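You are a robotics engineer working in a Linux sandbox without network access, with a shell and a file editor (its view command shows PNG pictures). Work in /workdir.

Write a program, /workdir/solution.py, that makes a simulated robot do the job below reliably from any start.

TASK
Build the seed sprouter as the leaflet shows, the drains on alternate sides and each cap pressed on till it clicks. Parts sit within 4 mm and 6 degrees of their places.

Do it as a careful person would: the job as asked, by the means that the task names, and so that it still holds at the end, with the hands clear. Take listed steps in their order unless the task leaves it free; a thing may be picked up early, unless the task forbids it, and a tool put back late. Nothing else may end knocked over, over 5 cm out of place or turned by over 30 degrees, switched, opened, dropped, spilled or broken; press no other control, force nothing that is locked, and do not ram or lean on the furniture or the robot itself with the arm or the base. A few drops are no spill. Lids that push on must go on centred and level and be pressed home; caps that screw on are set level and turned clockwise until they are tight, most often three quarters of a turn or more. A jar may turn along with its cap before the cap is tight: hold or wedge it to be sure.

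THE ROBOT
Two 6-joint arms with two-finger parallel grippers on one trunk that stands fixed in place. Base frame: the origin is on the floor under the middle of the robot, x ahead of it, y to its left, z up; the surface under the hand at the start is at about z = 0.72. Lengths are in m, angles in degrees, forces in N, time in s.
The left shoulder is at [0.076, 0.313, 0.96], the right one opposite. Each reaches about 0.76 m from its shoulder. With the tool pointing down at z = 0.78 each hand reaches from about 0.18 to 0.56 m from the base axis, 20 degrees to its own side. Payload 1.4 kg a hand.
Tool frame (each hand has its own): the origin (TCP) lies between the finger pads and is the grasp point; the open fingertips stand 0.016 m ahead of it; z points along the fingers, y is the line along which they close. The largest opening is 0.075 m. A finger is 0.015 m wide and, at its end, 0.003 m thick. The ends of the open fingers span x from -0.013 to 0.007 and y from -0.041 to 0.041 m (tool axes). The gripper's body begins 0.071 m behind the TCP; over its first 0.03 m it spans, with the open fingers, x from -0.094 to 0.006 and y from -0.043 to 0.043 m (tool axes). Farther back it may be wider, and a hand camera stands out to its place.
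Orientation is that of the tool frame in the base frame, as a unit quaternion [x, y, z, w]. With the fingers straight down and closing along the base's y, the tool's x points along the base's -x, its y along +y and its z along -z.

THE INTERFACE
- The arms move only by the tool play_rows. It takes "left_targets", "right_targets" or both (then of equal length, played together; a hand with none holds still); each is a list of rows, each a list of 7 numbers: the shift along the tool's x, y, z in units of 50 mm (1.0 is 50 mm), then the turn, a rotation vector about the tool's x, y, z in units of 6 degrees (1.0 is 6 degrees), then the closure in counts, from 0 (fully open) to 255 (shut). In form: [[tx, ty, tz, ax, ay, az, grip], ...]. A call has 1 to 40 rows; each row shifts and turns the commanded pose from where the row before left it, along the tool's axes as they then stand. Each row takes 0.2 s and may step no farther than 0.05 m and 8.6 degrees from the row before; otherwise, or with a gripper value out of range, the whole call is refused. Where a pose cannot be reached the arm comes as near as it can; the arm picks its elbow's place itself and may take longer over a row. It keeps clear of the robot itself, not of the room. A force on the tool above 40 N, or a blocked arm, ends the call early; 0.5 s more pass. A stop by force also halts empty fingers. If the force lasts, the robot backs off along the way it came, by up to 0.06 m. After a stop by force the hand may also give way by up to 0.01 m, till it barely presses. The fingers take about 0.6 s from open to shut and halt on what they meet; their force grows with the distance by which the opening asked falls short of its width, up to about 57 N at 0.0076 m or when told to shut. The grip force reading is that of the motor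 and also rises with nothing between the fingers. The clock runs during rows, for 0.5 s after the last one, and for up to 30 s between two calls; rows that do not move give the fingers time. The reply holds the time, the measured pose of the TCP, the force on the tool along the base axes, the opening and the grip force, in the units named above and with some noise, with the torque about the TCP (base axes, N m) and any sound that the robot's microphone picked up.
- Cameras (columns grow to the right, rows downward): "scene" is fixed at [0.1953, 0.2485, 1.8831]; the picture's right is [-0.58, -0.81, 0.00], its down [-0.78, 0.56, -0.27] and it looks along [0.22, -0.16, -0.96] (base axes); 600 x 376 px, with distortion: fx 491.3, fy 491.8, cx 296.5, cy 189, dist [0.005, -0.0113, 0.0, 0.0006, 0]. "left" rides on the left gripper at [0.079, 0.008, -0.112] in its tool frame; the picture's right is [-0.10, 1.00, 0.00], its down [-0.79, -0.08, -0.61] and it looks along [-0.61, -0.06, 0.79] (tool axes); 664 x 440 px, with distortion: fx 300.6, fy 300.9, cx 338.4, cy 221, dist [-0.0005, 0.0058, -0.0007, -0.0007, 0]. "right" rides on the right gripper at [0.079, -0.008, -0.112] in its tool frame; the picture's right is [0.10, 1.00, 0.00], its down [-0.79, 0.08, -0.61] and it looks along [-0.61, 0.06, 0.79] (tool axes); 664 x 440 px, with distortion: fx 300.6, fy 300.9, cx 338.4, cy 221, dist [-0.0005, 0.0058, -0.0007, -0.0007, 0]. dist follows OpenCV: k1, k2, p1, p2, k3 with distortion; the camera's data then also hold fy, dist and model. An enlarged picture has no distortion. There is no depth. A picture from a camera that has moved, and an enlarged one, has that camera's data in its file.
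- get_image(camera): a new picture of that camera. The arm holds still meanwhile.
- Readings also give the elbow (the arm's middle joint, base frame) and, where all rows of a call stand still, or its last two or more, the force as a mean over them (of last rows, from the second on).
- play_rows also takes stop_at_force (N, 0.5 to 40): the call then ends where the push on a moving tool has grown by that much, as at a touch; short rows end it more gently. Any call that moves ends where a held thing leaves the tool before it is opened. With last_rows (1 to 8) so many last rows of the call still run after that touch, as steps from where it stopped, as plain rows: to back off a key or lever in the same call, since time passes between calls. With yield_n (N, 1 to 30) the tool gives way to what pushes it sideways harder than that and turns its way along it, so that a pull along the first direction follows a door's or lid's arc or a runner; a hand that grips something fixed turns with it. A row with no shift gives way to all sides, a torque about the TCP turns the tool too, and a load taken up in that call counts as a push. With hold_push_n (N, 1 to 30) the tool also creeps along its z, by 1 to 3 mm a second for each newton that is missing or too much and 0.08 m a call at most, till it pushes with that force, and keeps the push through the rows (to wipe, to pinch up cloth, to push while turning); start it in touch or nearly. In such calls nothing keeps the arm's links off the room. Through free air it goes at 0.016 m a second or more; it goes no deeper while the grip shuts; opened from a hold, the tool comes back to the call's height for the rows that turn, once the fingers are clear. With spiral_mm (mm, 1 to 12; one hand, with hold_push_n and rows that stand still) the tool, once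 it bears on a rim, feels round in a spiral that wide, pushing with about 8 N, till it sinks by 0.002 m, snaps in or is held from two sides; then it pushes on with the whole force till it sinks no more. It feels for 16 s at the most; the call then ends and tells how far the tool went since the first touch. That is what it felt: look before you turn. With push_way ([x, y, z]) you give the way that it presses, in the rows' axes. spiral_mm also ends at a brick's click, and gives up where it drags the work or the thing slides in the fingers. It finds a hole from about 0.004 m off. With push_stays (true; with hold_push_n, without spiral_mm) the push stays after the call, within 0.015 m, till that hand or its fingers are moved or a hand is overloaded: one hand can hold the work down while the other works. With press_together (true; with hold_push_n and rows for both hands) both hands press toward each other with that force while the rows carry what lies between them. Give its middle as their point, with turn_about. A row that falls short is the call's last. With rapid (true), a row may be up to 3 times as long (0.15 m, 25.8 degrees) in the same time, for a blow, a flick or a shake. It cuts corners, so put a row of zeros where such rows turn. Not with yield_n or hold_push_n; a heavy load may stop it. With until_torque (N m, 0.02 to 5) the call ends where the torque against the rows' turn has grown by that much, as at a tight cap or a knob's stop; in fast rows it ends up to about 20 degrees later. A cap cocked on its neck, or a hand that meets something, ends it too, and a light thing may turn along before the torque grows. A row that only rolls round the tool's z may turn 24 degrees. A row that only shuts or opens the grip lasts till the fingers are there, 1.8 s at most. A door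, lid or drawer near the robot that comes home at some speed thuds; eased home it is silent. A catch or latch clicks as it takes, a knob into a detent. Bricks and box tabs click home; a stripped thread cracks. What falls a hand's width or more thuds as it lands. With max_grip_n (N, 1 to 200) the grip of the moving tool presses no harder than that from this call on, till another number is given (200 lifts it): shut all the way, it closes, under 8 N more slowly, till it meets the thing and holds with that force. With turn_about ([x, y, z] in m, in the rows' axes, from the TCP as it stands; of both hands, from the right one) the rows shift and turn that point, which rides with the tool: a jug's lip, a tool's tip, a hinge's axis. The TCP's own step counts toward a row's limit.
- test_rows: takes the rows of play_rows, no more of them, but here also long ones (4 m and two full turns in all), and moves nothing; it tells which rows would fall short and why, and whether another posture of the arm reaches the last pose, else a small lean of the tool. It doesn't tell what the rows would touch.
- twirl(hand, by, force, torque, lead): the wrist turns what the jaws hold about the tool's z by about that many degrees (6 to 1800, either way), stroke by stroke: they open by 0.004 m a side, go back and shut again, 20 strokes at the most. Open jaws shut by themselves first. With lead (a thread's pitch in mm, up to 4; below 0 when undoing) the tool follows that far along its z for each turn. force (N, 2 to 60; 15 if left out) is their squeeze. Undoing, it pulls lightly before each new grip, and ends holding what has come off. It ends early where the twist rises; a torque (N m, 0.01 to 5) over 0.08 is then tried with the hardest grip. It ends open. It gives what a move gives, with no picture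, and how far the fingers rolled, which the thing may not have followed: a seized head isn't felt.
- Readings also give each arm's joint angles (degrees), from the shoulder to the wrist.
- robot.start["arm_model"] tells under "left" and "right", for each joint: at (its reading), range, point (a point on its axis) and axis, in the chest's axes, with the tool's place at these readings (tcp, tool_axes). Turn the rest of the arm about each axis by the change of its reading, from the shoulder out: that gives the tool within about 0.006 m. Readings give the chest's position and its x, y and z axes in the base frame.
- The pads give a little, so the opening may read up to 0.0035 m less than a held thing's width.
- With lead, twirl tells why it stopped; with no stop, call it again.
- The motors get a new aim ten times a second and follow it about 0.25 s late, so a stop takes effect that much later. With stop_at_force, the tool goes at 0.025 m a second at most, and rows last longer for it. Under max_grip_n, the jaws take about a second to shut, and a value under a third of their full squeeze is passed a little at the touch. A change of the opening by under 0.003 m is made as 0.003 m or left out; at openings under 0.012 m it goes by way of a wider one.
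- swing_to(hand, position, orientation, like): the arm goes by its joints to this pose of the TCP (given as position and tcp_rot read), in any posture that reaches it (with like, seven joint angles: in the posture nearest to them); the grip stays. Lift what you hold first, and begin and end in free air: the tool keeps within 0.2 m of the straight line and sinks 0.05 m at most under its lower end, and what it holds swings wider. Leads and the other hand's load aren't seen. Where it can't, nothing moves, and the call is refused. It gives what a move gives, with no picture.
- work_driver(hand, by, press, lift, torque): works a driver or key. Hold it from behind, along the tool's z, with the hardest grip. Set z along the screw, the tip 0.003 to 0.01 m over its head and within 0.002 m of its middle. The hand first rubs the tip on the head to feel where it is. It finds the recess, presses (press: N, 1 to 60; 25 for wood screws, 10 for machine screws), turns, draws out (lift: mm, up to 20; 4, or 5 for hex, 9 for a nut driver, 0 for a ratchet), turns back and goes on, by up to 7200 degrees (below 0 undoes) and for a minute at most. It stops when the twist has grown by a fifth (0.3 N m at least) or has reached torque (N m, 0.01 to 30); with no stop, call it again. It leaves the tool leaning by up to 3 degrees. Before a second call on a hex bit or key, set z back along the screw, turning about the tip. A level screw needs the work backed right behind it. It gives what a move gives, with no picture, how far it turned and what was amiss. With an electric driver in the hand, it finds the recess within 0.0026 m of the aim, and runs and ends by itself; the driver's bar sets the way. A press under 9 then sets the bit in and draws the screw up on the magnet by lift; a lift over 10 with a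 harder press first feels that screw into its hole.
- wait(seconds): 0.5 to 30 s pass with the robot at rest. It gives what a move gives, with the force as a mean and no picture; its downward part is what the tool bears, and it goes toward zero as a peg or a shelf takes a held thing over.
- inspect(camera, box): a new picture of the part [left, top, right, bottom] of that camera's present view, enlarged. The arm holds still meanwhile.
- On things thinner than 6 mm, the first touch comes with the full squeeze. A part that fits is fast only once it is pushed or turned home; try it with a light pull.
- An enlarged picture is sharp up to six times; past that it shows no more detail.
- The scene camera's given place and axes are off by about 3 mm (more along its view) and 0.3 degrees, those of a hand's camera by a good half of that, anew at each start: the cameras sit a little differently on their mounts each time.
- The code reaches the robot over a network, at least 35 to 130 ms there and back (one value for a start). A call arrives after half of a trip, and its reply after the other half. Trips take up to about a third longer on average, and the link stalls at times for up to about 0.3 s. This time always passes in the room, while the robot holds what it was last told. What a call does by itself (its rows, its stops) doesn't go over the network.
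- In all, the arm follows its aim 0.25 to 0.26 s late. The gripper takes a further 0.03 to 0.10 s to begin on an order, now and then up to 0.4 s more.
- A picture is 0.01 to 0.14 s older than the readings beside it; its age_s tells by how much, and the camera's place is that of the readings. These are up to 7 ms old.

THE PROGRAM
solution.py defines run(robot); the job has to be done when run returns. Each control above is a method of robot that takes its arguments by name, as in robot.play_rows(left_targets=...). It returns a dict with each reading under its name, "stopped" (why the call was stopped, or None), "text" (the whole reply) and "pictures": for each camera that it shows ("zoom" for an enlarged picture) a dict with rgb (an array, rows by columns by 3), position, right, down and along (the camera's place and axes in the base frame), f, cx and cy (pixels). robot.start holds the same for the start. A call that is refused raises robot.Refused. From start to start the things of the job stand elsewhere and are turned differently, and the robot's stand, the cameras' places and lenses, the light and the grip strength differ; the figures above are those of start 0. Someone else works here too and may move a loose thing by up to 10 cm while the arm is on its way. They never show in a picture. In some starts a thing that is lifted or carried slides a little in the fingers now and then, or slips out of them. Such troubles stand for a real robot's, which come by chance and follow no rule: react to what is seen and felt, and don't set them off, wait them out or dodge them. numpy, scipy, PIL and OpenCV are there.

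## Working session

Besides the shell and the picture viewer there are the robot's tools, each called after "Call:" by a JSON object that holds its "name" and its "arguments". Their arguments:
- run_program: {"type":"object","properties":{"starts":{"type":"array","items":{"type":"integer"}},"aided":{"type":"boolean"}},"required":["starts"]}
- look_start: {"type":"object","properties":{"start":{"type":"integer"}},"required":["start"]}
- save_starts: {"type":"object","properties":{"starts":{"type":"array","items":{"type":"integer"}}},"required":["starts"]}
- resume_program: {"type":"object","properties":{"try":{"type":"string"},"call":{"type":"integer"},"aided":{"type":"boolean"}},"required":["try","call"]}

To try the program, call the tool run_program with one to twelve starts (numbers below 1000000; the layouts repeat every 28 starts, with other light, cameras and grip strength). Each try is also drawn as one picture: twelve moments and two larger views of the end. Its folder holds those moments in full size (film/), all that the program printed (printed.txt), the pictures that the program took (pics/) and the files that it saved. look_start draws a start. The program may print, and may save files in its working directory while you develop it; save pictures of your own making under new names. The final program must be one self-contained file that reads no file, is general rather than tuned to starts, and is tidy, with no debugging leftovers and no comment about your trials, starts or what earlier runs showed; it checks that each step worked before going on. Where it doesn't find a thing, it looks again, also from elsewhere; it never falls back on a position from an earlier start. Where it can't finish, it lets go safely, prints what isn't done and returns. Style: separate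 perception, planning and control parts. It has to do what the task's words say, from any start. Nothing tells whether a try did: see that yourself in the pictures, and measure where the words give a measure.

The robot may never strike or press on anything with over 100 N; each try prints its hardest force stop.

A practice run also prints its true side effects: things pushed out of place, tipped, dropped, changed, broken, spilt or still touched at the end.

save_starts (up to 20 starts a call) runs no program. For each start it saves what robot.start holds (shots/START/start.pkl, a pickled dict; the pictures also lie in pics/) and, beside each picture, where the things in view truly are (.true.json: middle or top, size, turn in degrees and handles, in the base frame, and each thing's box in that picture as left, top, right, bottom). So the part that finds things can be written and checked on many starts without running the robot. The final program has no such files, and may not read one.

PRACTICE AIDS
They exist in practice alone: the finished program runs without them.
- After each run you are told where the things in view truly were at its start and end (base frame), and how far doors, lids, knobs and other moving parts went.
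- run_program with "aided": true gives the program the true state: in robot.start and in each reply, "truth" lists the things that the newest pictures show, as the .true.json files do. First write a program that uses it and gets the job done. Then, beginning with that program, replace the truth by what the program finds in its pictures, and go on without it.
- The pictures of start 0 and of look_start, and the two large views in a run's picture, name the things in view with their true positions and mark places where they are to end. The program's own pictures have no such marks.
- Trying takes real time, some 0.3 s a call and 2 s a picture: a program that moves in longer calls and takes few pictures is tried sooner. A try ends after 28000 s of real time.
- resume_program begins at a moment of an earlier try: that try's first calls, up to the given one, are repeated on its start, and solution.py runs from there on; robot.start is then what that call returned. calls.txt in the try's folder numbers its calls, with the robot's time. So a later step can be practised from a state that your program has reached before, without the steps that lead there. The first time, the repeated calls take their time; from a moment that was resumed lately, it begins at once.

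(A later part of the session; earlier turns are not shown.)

```bash
cd /workdir && cat build.sh && wc -l dev/p*.py && cat dev/p0* dev/p1_*.py
```

```text
#!/bin/bash
# build.sh [final|extra.py]
cd /workdir/dev
python3 - "$@" <<'P'
import glob,sys
s='\n\n\n'.join(open(f).read().strip('\n') for f in sorted(glob.glob('p[0-9]*_*.py')))+'\n'
if sys.argv[1:]!=['final']:
    for f in sys.argv[1:]: s+='\n\n'+open(f).read()
    s+=open('trace.py').read()
open('/workdir/solution.py','w').write(s); compile(s,'solution.py','exec'); print(len(s.split('\n')),'lines')
P
   446 dev/p1_geometry.py
   227 dev/p2_fit.py
   100 dev/p3_find.py
   368 dev/p4_world.py
   405 dev/p5_plan.py
   106 dev/p6_motion.py
   427 dev/p7_job.py
  2079 total
"""Builds the seed sprouter: dish, three seed trays, water tray, lid, dividers and caps.

The file has four parts. Geometry holds the parts' and the gripper's measures. Perception finds
the parts in pictures and fits their edges. Planning chooses grasps and paths. Control moves the
arms, checks each step and runs the job.
"""
import copy
import functools
import itertools
import math

import cv2
import numpy as np
from scipy.linalg import block_diag
from scipy.spatial import ConvexHull, cKDTree
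from scipy.spatial.transform import Rotation

# ======================================================================================
# Geometry
# ======================================================================================

MM = 0.001
DEG = math.pi / 180
TABLE = 0.72
HANDS = ("left", "right")
UP = np.array([0.0, 0.0, 1.0])


def rot(vector):
    return cv2.Rodrigues(np.array(vector, float))[0]


def rotvec(matrix):
    return Rotation.from_matrix(matrix).as_rotvec()


def rot_z(angle):
    c, s = math.cos(angle), math.sin(angle)
    return np.array([[c, -s, 0.0], [s, c, 0.0], [0.0, 0.0, 1.0]])


def rot_y(angle):
    c, s = math.cos(angle), math.sin(angle)
    return np.array([[c, 0.0, s], [0.0, 1.0, 0.0], [-s, 0.0, c]])


def pose(turn=None, place=(0.0, 0.0, 0.0)):
    result = np.eye(4)
    if turn is not None:
        result[:3, :3] = turn
    result[:3, 3] = place
    return result


def inverse(frame):
    return pose(frame[:3, :3].T, -frame[:3, :3].T @ frame[:3, 3])


def apply(frame, points):
    """Points carried by a frame, or by each of an array of frames."""
    if frame.ndim == 2:
        return np.asarray(points, float) @ frame[:3, :3].T + frame[:3, 3]
    return points @ frame[:, :3, :3].transpose(0, 2, 1) + frame[:, None, :3, 3]


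def shifted(frame, shift):
    result = frame.copy()
    result[..., :3, 3] += shift
    return result


def nudged(frame, step):
    """The frame after a step (shift, rotation vector) in base axes about its own origin."""
    return pose(rot(step[3:]) @ frame[:3, :3], frame[:3, 3] + step[:3])


def step_between(start, end):
    """The step for which nudged(start, step) is end."""
    return np.r_[end[:3, 3] - start[:3, 3], rotvec(end[:3, :3] @ start[:3, :3].T)]


def upright(x, y, z, yaw=0.0):
    return pose(rot_z(yaw), (x, y, z))


def yaw_of(frame):
    return math.atan2(frame[1, 0] - frame[0, 1], frame[0, 0] + frame[1, 1])


def tilt_of(frame):
    return math.acos(min(1.0, max(-1.0, frame[2, 2])))


def levelled(frame, z=None):
    return upright(frame[0, 3], frame[1, 3], frame[2, 3] if z is None else z, yaw_of(frame))


def wrap(angle, period=2 * math.pi):
    return (angle + period / 2) % period - period / 2


def length(vector):
    return float(np.linalg.norm(vector))


def skew(v):
    return np.array([[0.0, -v[2], v[1]], [v[2], 0.0, -v[0]], [-v[1], v[0], 0.0]])


def tool_pose(place, heading, lean=0.0):
    """Fingers down, camera on the side opposite to the heading, tips leaning toward the heading."""
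    return pose(rot_z(heading) @ rot_y(-lean) @ np.diag([-1.0, 1.0, -1.0]), place)


def spread(shift, turn):
    """Covariance of a step from its standard deviations (one number or three for each half)."""
    return np.diag(np.r_[np.ones(3) * shift, np.ones(3) * turn] ** 2)


def lever(origin, point):
    """Turns a step of a body, taken about origin, into the same step taken about point."""
    result = np.eye(6)
    result[:3, 3:] = -skew(np.asarray(point) - origin)
    return result


class Box:
    def __init__(self, low, high):
        self.low, self.high = np.array(low) * MM, np.array(high) * MM

    def crossing(self, points, ways):
        """Where along the rays they enter and leave the box."""
        ways = np.where(np.abs(ways) < 1e-9, 1e-9, ways)
        a, b = (self.low + 0.2 * MM - points) / ways, (self.high - 0.2 * MM - points) / ways
        return np.minimum(a, b).max(1), np.maximum(a, b).min(1)

    def distance(self, points):
        over = np.maximum(self.low - points, points - self.high)
        return np.linalg.norm(np.maximum(over, 0), axis=-1) + np.minimum(over.max(-1), 0)


class Cylinder:
    """Upright, with its axis at x = offset."""

    def __init__(self, radius, bottom, top, offset=0.0):
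        self.radius, self.bottom, self.top = radius * MM, bottom * MM, top * MM
        self.axis = np.array([offset * MM, 0.0])

    def crossing(self, points, ways):
        p, d = points[:, :2] - self.axis, ways[:, :2]
        a, b = (d * d).sum(1) + 1e-12, (p * d).sum(1)
        square = b * b - a * ((p * p).sum(1) - (self.radius - 0.2 * MM) ** 2)
        root = np.sqrt(np.maximum(square, 0))
        rise = np.where(np.abs(ways[:, 2]) < 1e-9, 1e-9, ways[:, 2])
        u, v = (self.bottom + 0.2 * MM - points[:, 2]) / rise, (self.top - 0.2 * MM - points[:, 2]) / rise
        return np.maximum((-b - root) / a, np.minimum(u, v)), np.minimum((-b + root) / a, np.maximum(u, v))

    def distance(self, points):
        out = np.linalg.norm(points[..., :2] - self.axis, axis=-1) - self.radius
        over = np.maximum(self.bottom - points[..., 2], points[..., 2] - self.top)
        return np.hypot(np.maximum(out, 0), np.maximum(over, 0)) + np.minimum(np.maximum(out, over), 0)


MAIN, MINOR, RING = 0, 1, 2


class Shape:
    """A part's solids and the edges that show in pictures. Measures in mm, origin under its middle.

    The period is the turn after which the part looks the same again; 0 for a round part.
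    """

    def __init__(self, name, colour, size, solids, period=360):
        self.name, self.colour, self.solids = name, colour, solids
        self.period = period * DEG
        self.size = np.array(size) * MM
        self.middle = np.array([0.0, 0.0, self.size[2] / 2])
        self.corners = np.array(list(itertools.product((-0.5, 0.5), (-0.5, 0.5), (0, 1)))) * self.size
        self.points, self.tangents, self.kinds = np.zeros((0, 3)), np.zeros((0, 3)), np.zeros(0, int)
        self.outlines = []

    def add(self, points, tangents, kind):
        self.points = np.vstack([self.points, points * MM])
        self.tangents = np.vstack([self.tangents, tangents])
        self.kinds = np.r_[self.kinds, np.broadcast_to(kind, len(points))]

    def line(self, start, end, count, kind=MAIN):
        start, way = np.array(start, float), np.subtract(end, start)
        share = (np.arange(count)[:, None] + 0.5) / count
        self.add(start + share * way, np.tile(way / length(way), (count, 1)), kind)

    def rectangle(self, half_x, half_y, z, count, kind=MAIN):
        for sign in (-1, 1):
            self.line((sign * half_x, 2 - half_y, z), (sign * half_x, half_y - 2, z), count, kind)
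            self.line((2 - half_x, sign * half_y, z), (half_x - 2, sign * half_y, z), count, kind)

    def circle(self, radius, z, count, kind=MAIN, offset=0.0, within=np.inf):
        angle = np.arange(count) * 2 * math.pi / count
        points = np.c_[offset + radius * np.cos(angle), radius * np.sin(angle), np.full(count, z)]
        keep = np.abs(points[:, :2]).max(1) < within
        self.add(points[keep], np.c_[-np.sin(angle), np.cos(angle), 0 * angle][keep], kind)

    def edges(self, eye):
        """Points, tangents and kinds of the edges, with the round sides' outlines as seen from eye."""
        points, tangents, kinds = [self.points], [self.tangents], [self.kinds]
        for side, count, kind in self.outlines:
            way = eye[:2] - side.axis
            if length(way) > 1.5 * side.radius:
                heights = np.linspace(side.bottom + MM, side.top - MM, count)
                for sign in (-1, 1):
                    angle = math.atan2(way[1], way[0]) + sign * math.acos(side.radius / length(way))
                    foot = side.axis + side.radius * np.array([math.cos(angle), math.sin(angle)])
                    points.append(np.c_[np.tile(foot, (count, 1)), heights])
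                    tangents.append(np.tile(UP, (count, 1)))
                    kinds.append(np.full(count, kind))
        return np.vstack(points), np.vstack(tangents), np.concatenate(kinds)

    def hides(self, points, eye, behind=False):
        """Which points (in the part's frame) the part hides from the eye, or with behind also backs."""
        hidden = np.zeros(len(points), bool)
        for solid in self.solids:
            enter, leave = solid.crossing(points, eye - points)
            hidden |= np.minimum(leave, 1.0) > np.maximum(enter, -10.0 * behind) + 1e-6
        return hidden

    def distance(self, points):
        return np.min([solid.distance(points) for solid in self.solids], axis=0)


OUTER, INNER, FOOT, FLOOR, RIM, DRAIN = 65.0, 62.0, 7.0, 11.0, 42.0, 33.0
HOLDER_SLOTS = (-40, 0, 40)


def walls(bottom, top):
    """Four walls that stop short of the rounded corners."""
    half = OUTER - 1.8
    return [box for low, high in ((-OUTER, -INNER), (INNER, OUTER))
            for box in (Box((low, -half, bottom + 0.5), (high, half, top)), Box((-half, low, bottom + 0.5), (half, high, top)))]


def add_rim(shape, bottom, top):
    shape.rectangle(OUTER - 0.1, OUTER - 0.1, top - 0.1, 22)
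    shape.rectangle(INNER, INNER, top - 0.1, 22)
    shape.rectangle(OUTER - 0.1, OUTER - 0.1, bottom + 0.5, 12, MINOR)
    for x, y in itertools.product((0.9 - OUTER, OUTER - 0.9), repeat=2):
        shape.line((x, y, bottom + 3), (x, y, top - 3), 5, MINOR)


def tray_shape(name, colour, ribs):
    solids = walls(FOOT, RIM) + [Box((-INNER, -INNER, FOOT + 0.5), (INNER, INNER, FLOOR)), Cylinder(5, FLOOR, 22, DRAIN)]
    if ribs:
        solids += [Box((-6, 54, FLOOR), (6, INNER, 32)), Box((-6, -INNER, FLOOR), (6, -54, 32))]
    shape = Shape(name, colour, (130, 130, RIM), solids)
    add_rim(shape, FOOT, RIM)
    shape.circle(3.0, 23.5, 12, MINOR, DRAIN)
    for ring in range(11):
        shape.circle(11.7 + 7.31 * ring, FLOOR + 0.5, 24 + 4 * ring, RING, DRAIN, within=58)
    return shape


def dish_shape():
    shape = Shape("drip dish", "white", (130, 130, 46), walls(0, 46) + [Box((-INNER, -INNER, 0.5), (INNER, INNER, 3))], 90)
    add_rim(shape, 0, 46)
    shape.rectangle(INNER, INNER, 3, 8, MINOR)
    return shape


def lid_shape():
    knob, nipple = Cylinder(16, FLOOR, 29.5), Cylinder(7, 30, 39)
    shape = Shape("lid", "white", (130, 130, 40), [Box((-OUTER, -OUTER, FOOT + 0.4), (OUTER, OUTER, FLOOR)), knob, nipple], 90)
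    shape.rectangle(OUTER - 0.1, OUTER - 0.1, FLOOR - 0.1, 26)
    shape.rectangle(OUTER - 0.1, OUTER - 0.1, FOOT + 0.4, 16, MINOR)
    shape.circle(16, FLOOR, 32, MINOR)
    shape.circle(16, 29.5, 32, MINOR)
    shape.circle(7, 39, 16, MINOR)
    shape.outlines = [(knob, 8, MINOR), (nipple, 4, MINOR)]
    return shape


def cap_shape(name, colour, radius, height):
    side = Cylinder(radius, 0, height - 1.5)
    shape = Shape(name, colour, (2 * radius, 2 * radius, height), [side, Cylinder(radius - 1.5, 0, height)], 0)
    shape.circle(radius, 0, 48)
    shape.circle(radius - 1.5, height, 36)
    shape.outlines = [(side, 12, MAIN)]
    return shape


def divider_shape():
    shape = Shape("divider", "white", (3, 122, 22), [Box((-1.5, -61, 0.3), (1.5, 61, 21.8))], 180)
    for sign in (-1, 1):
        shape.line((sign * 1.5, -59, 21.8), (sign * 1.5, 59, 21.8), 44)
        shape.line((sign * 1.5, -59, 0.3), (sign * 1.5, 59, 0.3), 28, MINOR)
        for z in (0, 22):
            shape.line((-0.6, sign * 61, z), (0.6, sign * 61, z), 3, MINOR)
        for x in (-1.5, 1.5):
            shape.line((x, sign * 61, 2), (x, sign * 61, 20), 8, MINOR)
    return shape


@functools.lru_cache(maxsize=None)
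def holder_shape(slots):
    """The wooden holder with dividers standing in these slots."""
    solids = [Box((-58, -45, 0), (58, 45, 8))]
    solids += [Box((x - 6, y - 6, 8), (x + 6, y + 6, 17)) for x in HOLDER_SLOTS for y in (-36, 36)]
    solids += [Box((x - 1.5, -61, 8.3), (x + 1.5, 61, 29.8)) for x in slots]
    shape = Shape("divider holder", "wood", (116, 122, 30), solids, period=180)
    shape.slots = slots
    shape.rectangle(58, 45, 8, 24)
    shape.rectangle(58, 45, 0, 16, MINOR)
    for x in slots:
        shape.add(DIVIDER.points / MM + (x, 0, 8), DIVIDER.tangents, DIVIDER.kinds)
    return shape


SEED_TRAY = tray_shape("seed tray", "green", ribs=True)
WATER_TRAY = tray_shape("water tray", "blue", ribs=False)
DISH, LID, DIVIDER = dish_shape(), lid_shape(), divider_shape()
SIPHON_CAP, VENT_CAP = cap_shape("siphon cap", "red", 9.5, 20), cap_shape("vent cap", "yellow", 14, 16)
TRAYS, CAPS = (SEED_TRAY, WATER_TRAY), (SIPHON_CAP, VENT_CAP)
TOWER = Shape("finished sprouter", None, (130, 130, 206), [Box((-OUTER, -OUTER, 0), (OUTER, OUTER, 190)), Cylinder(16, 0, 206)])
STAND = Shape("stand", None, (360, 900, 1400), [Box((-100, -440, 785), (168, 440, 862)), Cylinder(45, 0, 1400, -30)])

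# A finger's sections in the tool frame: z, the least and the greatest x, and its thickness (mm).
FINGER = ((16, -4, 6, 3), (0, -13, 6.5, 6), (-30, -33, 7, 17), (-48, -58, 7, 24), (-60, -92, 7, 29), (-71, -94, 7, 29))
# The gripper's body as boxes (mm) with their frames in the tool frame: slide, motor, stalk and camera.
BODY = (((-94, -48, -101), (8, 48, -66), pose()), ((-76, -32, -200), (-12, 32, -101), pose()),
        ((-12, -20, -136), (80, 20, -107), pose()),
        ((-13, -21, -26), (13, 21, 0), pose(rot_y(-37.6 * DEG), (0.079, 0, -0.112))))
WIDEST = 75 * MM
PADS = np.array([0, 0, 8]) * MM
FINGERTIPS = np.array(list(itertools.product((-4, 6), (-3, 3), (16,)))) * MM


def gripper_hulls(opening):
    """The fingers and the body as corner points of convex pieces in the tool frame."""
    hulls = []
    for sign in (-1, 1):
        for sections in zip(FINGER, FINGER[1:]):
            hulls.append(np.array([(x * MM, sign * (opening / 2 + y * MM), z * MM)
                                   for z, low, high, thick in sections for x in (low, high) for y in (0, thick)]))
    return hulls + [apply(frame, np.array(list(itertools.product(*zip(low, high)))) * MM) for low, high, frame in BODY]


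def skin(corners, spacing, faces):
    """Points on the edges, or on the faces too, of one of the gripper's pieces."""
    block = corners.reshape(2, 2, 2, 3)
    counts = [2 + int(np.linalg.norm(np.diff(block, axis=axis), axis=-1).max() / spacing) for axis in range(3)]
    shares = np.array(list(itertools.product(*(np.linspace(0, 1, count) for count in counts))))
    shares = shares[(shares % 1 == 0).sum(1) >= (1 if faces else 2)]
    return np.einsum("na,nb,nc,abcd->nd", *(np.c_[1 - share, share] for share in shares.T), block)


@functools.lru_cache(maxsize=None)
def gripper_cloud(opening):
    """Points that cover the gripper in the tool frame, and the room that each needs round it."""
    hulls = gripper_hulls(opening)
    pieces = [(skin(hull, 3.5 * MM if hull[:, 2].min() > -35 * MM else 10 * MM, False), 0.0) for hull in hulls[:-len(BODY)]]
    pieces += [(skin(hull, 18 * MM, True), 3 * MM) for hull in hulls[-len(BODY):]]
    return np.vstack([points for points, _ in pieces]), np.concatenate([np.full(len(points), room) for points, room in pieces])


class Arm:
    """An arm's kinematics. Its joints: swing, shoulder, elbow and wrist pitch, side tilt, and roll.

    The methods take one pose or posture, or arrays of them.
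    """

    SHOULDER, UPPER, FORE, WRIST = 0.02, 0.264, 0.2523, 0.0737
    TOOL = np.array([0.044, 0.0, 0.1666])
    LOW = np.array([-100, -85, 20.5, -74, -88, -118]) * DEG
    HIGH = np.array([100, 115, 158, 101.8, 88, 118]) * DEG
    STIFFNESS = np.array([170.0, 400.0, 380.0, 11.0, 13.0, 13.0])

    def __init__(self, hand):
        self.side = 1 if hand == "left" else -1
        self.base = np.array([0.06, 0.3 * self.side, 0.96])

    def solve(self, tools):
        """The joints for tool poses. Out of reach, the elbow's bend comes out below zero."""
        turn = tools[..., :3, :3]
        wrist = tools[..., :3, 3] - turn @ self.TOOL - self.base
        swing = np.arctan2(wrist[..., 1], wrist[..., 0])
        c, s = np.cos(swing)[..., None], np.sin(swing)[..., None]
        ahead, across = c * turn[..., 0, :] + s * turn[..., 1, :], c * turn[..., 1, :] - s * turn[..., 0, :]
        pitch = np.arctan2(ahead[..., 2], turn[..., 2, 2]) % (2 * math.pi)
        out = np.hypot(wrist[..., 0], wrist[..., 1]) - self.SHOULDER - self.WRIST * np.sin(pitch)
        up = wrist[..., 2] - self.WRIST * np.cos(pitch)
        cosine = (out ** 2 + up ** 2 - self.UPPER ** 2 - self.FORE ** 2) / (2 * self.UPPER * self.FORE)
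        elbow = np.arccos(np.clip(cosine, -1, 1))
        shoulder = np.arctan2(out, up) - np.arctan2(self.FORE * np.sin(elbow), self.UPPER + self.FORE * np.cos(elbow))
        return np.stack([swing, shoulder, elbow - np.maximum(cosine - 1, 0), pitch - shoulder - elbow,
                         -np.arcsin(np.clip(across[..., 2], -1, 1)), np.arctan2(across[..., 0], across[..., 1])], -1)

    def slack(self, joints):
        """How far the joint nearest to its limit is from it."""
        return np.minimum(joints - self.LOW, self.HIGH - joints).min(-1)

    def chain(self, joints):
        """The tool's pose, and a point and the direction of each joint's axis."""
        swing, side, roll = joints[..., 0], joints[..., 4, None], joints[..., 5, None]
        outward = np.stack([np.cos(swing), np.sin(swing), 0 * swing], -1)
        normal = np.cross(UP, outward)
        pitches = np.cumsum(joints[..., 1:4], -1)[..., None]
        links = np.sin(pitches) * outward[..., None, :] + np.cos(pitches) * UP
        points = [self.base + 0 * outward, self.base + self.SHOULDER * outward]
        for index, size in enumerate((self.UPPER, self.FORE, self.WRIST)):
            points.append(points[-1] + size * links[..., index, :])
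        hinge = np.cross(normal, links[..., 2, :])
        along = np.cos(side) * links[..., 2, :] - np.sin(side) * normal
        x = np.cos(roll) * hinge + np.sin(roll) * np.cross(along, hinge)
        tools = np.zeros(joints.shape[:-1] + (4, 4))
        tools[..., :3, :3] = np.stack([x, np.cross(along, x), along], -1)
        tools[..., :3, 3] = points[-1] + tools[..., :3, :3] @ self.TOOL
        tools[..., 3, 3] = 1
        return tools, np.stack(points + points[-1:], -2), np.stack([UP + 0 * outward, normal, normal, normal, hinge, along], -2)

    def jacobian(self, joints):
        """The tool's step for a small turn of each joint."""
        tool, points, axes = self.chain(joints)
        return np.vstack([np.cross(axes, tool[:3, 3] - points).T, axes.T])

    def straining(self, tool, force):
        """The aim that makes the soft joints put this force on what holds the tool at this pose."""
        joints = self.solve(tool)
        return self.chain(joints + force @ self.jacobian(joints)[:3] / self.STIFFNESS)[0]

    def hulls(self, joints):
        """The links as corner points of convex pieces."""
        balls, ways = self.balls(joints), 0.8 * LINK_RADIUS * np.vstack([np.eye(3), -np.eye(3)])
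        return [np.vstack([a + ways, b + ways]) for a, b in zip(balls, balls[1:])]

    def balls(self, joints):
        """Centres of balls of LINK_RADIUS that cover the links from the elbow to the wrist's motors."""
        _, points, axes = self.chain(joints)
        shoulder, elbow, knuckle, wrist = (points[..., index, :] for index in range(1, 5))
        centres = [(shoulder + 2 * elbow) / 3] + [elbow + share * (knuckle - elbow) for share in np.linspace(0, 1, 6)]
        return np.stack(centres + [wrist, wrist - 0.06 * axes[..., 4, :]], -2)


def other_hand(hand):
    return HANDS[1 - HANDS.index(hand)]


LINK_RADIUS = 0.045
ARMS = {hand: Arm(hand) for hand in HANDS}cat: 'dev/p0*': No such file or directory
```

```bash
cd /workdir && cat dev/p2_*.py dev/p3_*.py
```

```text
# ======================================================================================
# Perception
# ======================================================================================


# Each colour's range of hue (degrees), saturation and value.
COLOURS = {"red": ((-22, 14), (0.45, 1), (0.2, 1)), "yellow": ((36, 64), (0.5, 1), (0.4, 1)),
           "wood": ((16, 46), (0.33, 0.9), (0.12, 0.85)), "green": ((72, 150), (0.35, 1), (0.1, 1)),
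           "blue": ((190, 230), (0.4, 1), (0.15, 1)), "white": ((-30, 330), (0, 0.22), (0.35, 1))}


def to_hsv(rgb):
    hsv = cv2.cvtColor(np.clip(rgb, 0, 1).astype(np.float32), cv2.COLOR_RGB2HSV)
    hsv[..., 0] = (hsv[..., 0] + 30) % 360 - 30
    return hsv


def resemblance(tones, colour):
    """From 0 to 1: how well these tones pass for the colour, in shade or sheen too."""
    if colour == "wood":
        return np.maximum(resemblance(tones, "yellow"), resemblance(tones, "white"))
    hue, saturation, value = np.moveaxis(to_hsv(tones ** 2), -1, 0)
    if colour == "white":
        return np.clip((0.5 - saturation) / 0.15, 0, 1) * np.clip((value - 0.12) / 0.1, 0, 1)
    low, high = COLOURS[colour][0]
    return np.clip((saturation - 0.12) / 0.13, 0, 1) * (hue > low - 20) * (hue < high + 15)


class Picture:
    """A camera's view: its lens, the best guess of its true pose, its pixels, and what the grippers hide."""

    def __init__(self, data, camera):
        self.camera = camera
        self.rgb = np.asarray(data["rgb"])
        self.height, self.width = self.rgb.shape[:2]
        u, _, v = np.linalg.svd(np.column_stack([data["right"], data["down"], data["along"]]))
        self.read_pose = pose(u @ v, data["position"])
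        self.pose = self.read_pose
        self.focal = np.array([data["f"], data.get("fy", data["f"])], float)
        self.centre = np.array([data["cx"], data["cy"]], float) - 0.5
        self.lens = np.array(data.get("dist", np.zeros(5)), float)
        self.tones = cv2.GaussianBlur(np.sqrt(self.rgb.astype(np.float32) / 255), (0, 0), 0.6)
        self.hidden = np.zeros((self.height, self.width), np.uint8)

    def moved(self, frame):
        """The same lens at another pose, to foresee what it would show."""
        view = copy.copy(self)
        view.pose, view.hidden = frame, np.zeros_like(self.hidden)
        return view

    @property
    def eye(self):
        return self.pose[:3, 3]

    def project(self, points):
        local = apply(inverse(self.pose), points)
        depth = np.maximum(local[..., 2], 5 * MM)
        x, y = local[..., 0] / depth, local[..., 1] / depth
        k1, k2, p1, p2, k3 = self.lens
        r = np.minimum(x * x + y * y, 3.0)
        gain = 1 + r * (k1 + r * (k2 + r * k3))
        return np.stack([x * gain + p2 * r + 2 * (p1 * x * y + p2 * x * x) * (r < 3),
                         y * gain + p1 * r + 2 * (p2 * x * y + p1 * y * y) * (r < 3)], -1) * self.focal + self.centre

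    def rays(self, pixels):
        plain = (np.asarray(pixels, float).reshape(-1, 1, 2) - self.centre) / self.focal
        plain = cv2.undistortPoints(plain, np.eye(3), self.lens).reshape(-1, 2)
        ways = np.c_[plain, np.ones(len(plain))] @ self.pose[:3, :3].T
        return ways / np.linalg.norm(ways, axis=1)[:, None]

    def on_level(self, pixels, z):
        ways = self.rays(pixels)
        return self.eye + ways * ((z - self.eye[2]) / np.minimum(ways[:, 2], -0.02))[:, None]

    def shows(self, pixels, border=3):
        column, row = np.round(np.clip(pixels, -1, 1e4)).astype(int).T
        inside = (column >= border) & (column < self.width - border) & (row >= border) & (row < self.height - border)
        return inside & (self.hidden[np.clip(row, 0, self.height - 1), np.clip(column, 0, self.width - 1)] == 0)

    def hide(self, hulls, margin):
        """Marks convex bodies (corner points in the base frame), grown by the margin, as hiding."""
        for corners in hulls:
            depth = apply(inverse(self.pose), corners)[:, 2]
            if depth.min() > 15 * MM:
                outline = cv2.convexHull(np.clip(self.project(corners), -5000, 5000).round().astype(np.int32))
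                cv2.fillConvexPoly(self.hidden, outline, 1)
                cv2.polylines(self.hidden, [outline], True, 1, max(1, int(2 * margin * self.focal[0] / depth.mean())))


def sample(image, pixels):
    pixels = pixels.astype(np.float32)
    return cv2.remap(image, pixels[..., 0], pixels[..., 1], cv2.INTER_LINEAR, borderMode=cv2.BORDER_REPLICATE)


def visible_edges(picture, shape, frame, others=()):
    """The part's edge points (base frame) that should show, with their tangents and kinds."""
    eye = apply(inverse(frame), picture.eye)
    points, tangents, kinds = shape.edges(eye)
    keep = ~shape.hides(points, eye)
    points = apply(frame, points)
    for other, other_frame in others:
        back = inverse(other_frame)
        keep &= ~other.hides(apply(back, points), apply(back, picture.eye))
    keep &= picture.shows(picture.project(points)) & ((points - picture.eye) @ picture.pose[:3, 2] > 20 * MM)
    return points[keep], tangents[keep] @ frame[:3, :3].T, kinds[keep]


class EdgeEvidence:
    """For each visible edge point of a part: the picture's edges across it, and how a step moves it."""

    CANDIDATES = 5

    def __init__(self, picture, shape, frame, doubt, others):
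        points, tangents, self.kinds = visible_edges(picture, shape, frame, others)
        self.count = len(points)
        if not self.count:
            return
        pixels = picture.project(points)
        along = picture.project(points + 0.1 * MM * tangents) - pixels
        along /= np.linalg.norm(along, axis=1)[:, None] + 1e-12
        across = np.c_[-along[:, 1], along[:, 0]]
        slope = np.stack([((picture.project(points + 0.01 * MM * axis) - pixels) * across).sum(1) / (0.01 * MM)
                          for axis in np.eye(3)], 1)
        self.jacobian = np.c_[slope, np.cross(points - frame[:3, 3], slope)]
        sway = np.sqrt(np.einsum("ni,ij,nj->n", self.jacobian, doubt, self.jacobian))
        per_mm = float(np.median(np.linalg.norm(slope, axis=1))) * MM
        self.grain = max(1.0, per_mm / 3.5)
        self.reach = float(np.clip(2.5 * np.percentile(sway, 80), 4, 45 * self.grain))
        self.jacobian /= self.grain
        self.worth = np.where(self.kinds == MAIN, 1.0, 0.6)
        back, aside = inverse(frame), slope / np.linalg.norm(slope, axis=1)[:, None] * 0.8 * MM
        covered = [shape.hides(apply(back, points + way * aside), apply(back, picture.eye), behind=True) for way in (-1, 1)]
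        self._find_candidates(picture, pixels, along, across, per_mm, covered, shape.colour)

    def _find_candidates(self, picture, pixels, along, across, per_mm, covered, colour):
        gap = int(round(2 * self.grain))
        width = max(3, int(round(2.2 * per_mm)))
        pad = max(gap, width)
        offsets = np.arange(-int(2 * self.reach) - pad, int(2 * self.reach) + pad + 1) * 0.5
        line = pixels[:, None] + across[:, None] * offsets[None, :, None]
        profile = np.mean([sample(picture.tones, line + along[:, None] * a) for a in (-3, -1.5, 0, 1.5, 3)], axis=0)
        size = len(offsets)

        def part(shift):
            return profile[:, pad + shift:size - pad + shift]

        response = np.linalg.norm(part(gap) - part(-gap), axis=2)
        groove = np.minimum(part(width).sum(2), part(-width).sum(2)) - part(0).sum(2)
        smooth = (part(width) + part(-width)).sum(2) / 2 - part(0).sum(2)
        ring = self.kinds == RING
        response[ring] = np.maximum(smooth, 0)[ring]
        peaks = np.zeros_like(response)
        peaks[:, 1:-1] = response[:, 1:-1] * ((response[:, 1:-1] > response[:, :-2]) & (response[:, 1:-1] >= response[:, 2:]))
        peaks[ring] *= (groove > 0.3 * smooth)[ring]
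        coloured = resemblance(profile, colour)
        tint = np.maximum(covered[0][:, None] * coloured[:, :-2 * pad], covered[1][:, None] * coloured[:, 2 * pad:])
        tint = np.where((covered[0] | covered[1])[:, None], 0.4 + 0.6 * tint, 1.0).astype(np.float32)
        best = np.clip(np.argsort(-peaks * tint, axis=1)[:, :self.CANDIDATES], 1, peaks.shape[1] - 2)
        rows = np.arange(len(peaks))[:, None]
        before, at, after = response[rows, best - 1], response[rows, best], response[rows, best + 1]
        fine = np.clip(0.5 * (before - after) / np.minimum(before - 2 * at + after, -1e-9), -0.5, 0.5)
        self.offsets = offsets[pad + best] + 0.5 * fine
        strength = peaks[rows, best] ** 2
        found = pixels[:, None] + across[:, None] * self.offsets[..., None]
        shown = picture.shows(found.reshape(-1, 2), 1).reshape(best.shape)
        self.weights = strength / (strength + 0.016 ** 2) * tint[rows, best] * shown
        self.offsets = (self.offsets / self.grain).astype(np.float32)

    def likeness(self, steps, width, stride=1):
        """For each step, edge point and candidate: how well they agree."""
        moved = (steps @ self.jacobian[::stride].T).astype(np.float32)
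        miss = self.offsets[None, ::stride] - moved[:, :, None]
        return self.weights[::stride] * np.exp(-0.5 * np.minimum((miss / width) ** 2, 40))

    def gain(self, steps, width, stride):
        return 0.25 * stride * np.log(self.likeness(steps, width, stride).max(2) + 0.25) @ self.worth[::stride]

    def normal_equations(self, steps, width):
        like = self.likeness(steps, width)
        share = like / (like.sum(2, keepdims=True) + 0.15) * (self.worth / (4 * max(width, 0.7) ** 2))[:, None]
        return (self.jacobian.T * share.sum(2)[:, None]) @ self.jacobian, (share * self.offsets).sum(2) @ self.jacobian


class Fit:
    """A fitted pose, what the picture tells of it, and the share of each kind of edge that was found.

    Information and pull are the two sides of the normal equations for the step from the guess.
    """

    def __init__(self, guess, frame, information, pull, kinds, support):
        self.guess, self.frame, self.information, self.pull = guess, frame, information, pull
        self.seen = int((kinds == MAIN).sum())
        self.main, self.minor, self.rings = (float(support[kinds == kind].mean()) if (kinds == kind).sum() > 5 else 0.0
                                             for kind in (MAIN, MINOR, RING))


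def fit_edges(picture, shape, guess, doubt, others=()):
    """Fits the part's pose to the edges in the picture. Doubt is the covariance of the guess."""
    belief = np.linalg.inv(doubt)
    frame, search = guess, doubt
    result = Fit(guess, guess, np.zeros((6, 6)), np.zeros(6), np.zeros(0), np.zeros(0))
    for turn in range(3):
        evidence = EdgeEvidence(picture, shape, frame, search, others)
        if evidence.count < 12:
            break
        home, reach = step_between(frame, guess), evidence.reach / evidence.grain

        def merit(steps, width, stride=1):
            away = steps - home
            return evidence.gain(steps, width, stride) - 0.5 * np.einsum("ki,ij,kj->k", away, belief, away)

        steps, widths = np.zeros((1, 6)), (1.2, 0.8, 0.6, 0.6)
        if turn == 0 and reach > 4.5:
            draws = np.random.default_rng(0).standard_normal((1500, 6)) * np.linspace(0.2, 1.1, 1500)[:, None]
            draws = draws @ np.linalg.cholesky(search).T
            coarse = max(1.5, reach / 7)
            ranked = np.argsort(-merit(draws, coarse, max(1, evidence.count // 130)))
            steps, widths = np.vstack([steps, draws[ranked[:15]]]), np.geomspace(coarse, 0.6, 12)
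        for width in widths:
            information, pull = evidence.normal_equations(steps, width)
            steps = np.linalg.solve(information + belief, (pull + belief @ home)[..., None])[..., 0]
        best = int(np.argmax(merit(steps, 0.8)))
        frame = nudged(frame, steps[best])
        result = Fit(guess, frame, information[best], (information[best] + belief) @ step_between(guess, frame),
                     evidence.kinds, evidence.likeness(steps[best:best + 1], 1.0)[0].max(1))
        search = np.linalg.inv(information[best] + belief)
    return result
TABLE_LOW, TABLE_HIGH = np.array([0.13, -0.62]), np.array([0.93, 0.80])


def colour_masks(picture):
    """Where each colour shows, once the camera's cast is taken out."""
    rgb = cv2.GaussianBlur(picture.rgb.astype(np.float32) / 255, (0, 0), 0.6)
    grey = rgb[(rgb.min(2) > 0.72 * rgb.max(2)) & (rgb.min(2) > 0.3)]
    if len(grey) > 2000:
        cast = np.median(grey, axis=0)
        rgb = rgb * (cast.mean() / cast)
    hsv = to_hsv(rgb)
    return {name: cv2.inRange(hsv, *np.array(ranges, float).T) // 255 for name, ranges in COLOURS.items()}


class TopView:
    """A picture laid out on a level plane, with the direction and strength of its edges."""

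    CELL = 2.5 * MM

    def __init__(self, picture, z):
        self.z = z
        grid = np.stack(np.meshgrid(*(np.arange(a, b, self.CELL) for a, b in zip(TABLE_LOW, TABLE_HIGH)), [z]), -1)[:, :, 0]
        self.pixels = picture.project(grid)
        ahead = (grid - picture.eye) @ picture.pose[:3, 2] > 30 * MM
        self.shown = (picture.shows(self.pixels.reshape(-1, 2)).reshape(ahead.shape) & ahead).astype(np.uint8)
        self.shown = cv2.erode(self.shown, np.ones((3, 3), np.uint8)).astype(np.float32)
        top = cv2.GaussianBlur(sample(picture.tones, self.pixels), (0, 0), 0.5)
        dx, dy = (cv2.Sobel(top, cv2.CV_32F, a, 1 - a, scale=1 / 8) for a in (1, 0))
        xx, yy, xy = (dx * dx).sum(2), (dy * dy).sum(2), (dx * dy).sum(2)
        self.doubled = np.dstack([xx - yy, 2 * xy]) * (self.shown / (xx + yy + 0.012 ** 2))[..., None]

    def rectangles(self, half_x, half_y, count):
        """The best places for a rectangle of this size: (score, frame), best first."""
        height, width = self.shown.shape
        best, best_yaw = np.zeros((height, width), np.float32), np.zeros((height, width), np.float32)
        for yaw in np.arange(0, 90 if half_x == half_y else 180, 6) * DEG:
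            score = self._score(yaw, half_x, half_y)
            best_yaw[score > best] = yaw
            best = np.maximum(best, score)
        best = cv2.GaussianBlur(best, (0, 0), 1.0)
        found = []
        for _ in range(count):
            _, score, _, (column, row) = cv2.minMaxLoc(best)
            found.append((score, upright(*(TABLE_LOW + self.CELL * np.array([column, row])), TABLE, best_yaw[row, column])))
            cv2.circle(best, (column, row), int(20 * MM / self.CELL), 0, -1)
        return found

    def _score(self, yaw, half_x, half_y):
        height, width = self.shown.shape
        size = int(math.hypot(height, width))
        warp = cv2.getRotationMatrix2D((width / 2, height / 2), yaw / DEG, 1)
        warp[:, 2] += ((size - width) / 2, (size - height) / 2)
        aligned = self.doubled @ np.array([math.cos(2 * yaw), math.sin(2 * yaw)], np.float32)
        aligned, shown = (cv2.warpAffine(image, warp, (size, size)) for image in (aligned, self.shown))
        sides = []
        for sign, axis, across, along in ((1, 1, half_x, half_y), (-1, 0, half_y, half_x)):
            window = (1, int(1.8 * along / self.CELL))[::sign]
            share = cv2.blur(shown, window)
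            line = (cv2.blur(np.maximum(sign * aligned, 0) ** 3, window) + 0.06) / (share + 0.2) * 1.2
            line = cv2.dilate(line, np.ones((1, 5)[::sign], np.uint8))
            sides += [np.roll(line, way * round(across / self.CELL), axis) for way in (-1, 1)]
        return cv2.warpAffine(np.prod(sides, axis=0) ** 0.25, warp, (width, height), flags=cv2.WARP_INVERSE_MAP)

    def share(self, mask, frame, half):
        """The share of a square's shown area that the mask covers."""
        steps = np.linspace(-half, half, 12)
        points = apply(frame, np.stack(np.meshgrid(steps, steps, [0.0]), -1).reshape(-1, 3))
        cells = ((points[:, :2] - TABLE_LOW) / self.CELL)[None]
        shown = sample(self.shown, cells)
        return float((sample(mask, sample(self.pixels, cells)) * shown).sum() / (shown.sum() + 20))


def rectangle_sightings(picture, masks, shapes):
    """Where the larger parts may stand: (shape, pixel, height of that pixel's point, yaw), best first."""
    sightings = []
    for z, half_x, half_y, colours, least in ((44, 64, 64, ("green", "blue", "white"), 0.5), (9, 65, 65, ("white",), 0.5),
                                              (8, 58, 45, ("wood",), 0.25)):
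        group = [s for s in shapes if s.colour in colours and s is not DIVIDER and (s.size[2] > 41 * MM) == (z > 40)]
        if group:
            view = TopView(picture, TABLE + z * MM)
            for score, frame in view.rectangles(half_x * MM, half_y * MM, 12):
                pixel = picture.project(frame[:3, 3] + z * MM * UP)
                sightings += [(score, shape, pixel, z * MM, yaw_of(frame)) for shape in group
                              if score > 0.42 and view.share(masks[shape.colour], frame, 40 * MM) > least]
    return [sighting[1:] for sighting in sorted(sightings, key=lambda sighting: -sighting[0])]


def cap_sightings(picture, masks, shapes):
    """Spots of a cap's colour and size, in the form of rectangle_sightings."""
    sightings = []
    for shape in (shape for shape in shapes if shape in CAPS):
        _, _, stats, centres = cv2.connectedComponentsWithStats(masks[shape.colour] & (1 - picture.hidden))
        for area, pixel in zip(stats[1:, cv2.CC_STAT_AREA], centres[1:]):
            place = picture.on_level(pixel, TABLE + shape.middle[2])[0]
            way = place - picture.eye
            slant = way @ picture.pose[:3, 2] / length(way)
            expected = shape.size[0] * shape.size[2] * 1.15 * (picture.focal[0] / length(way)) ** 2 / slant ** 3
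            if 0.45 < area / expected < 1.7 and np.all((place[:2] > TABLE_LOW) & (place[:2] < TABLE_HIGH)):
                sightings.append((shape, pixel, shape.middle[2], 0.0))
    return sightings
```

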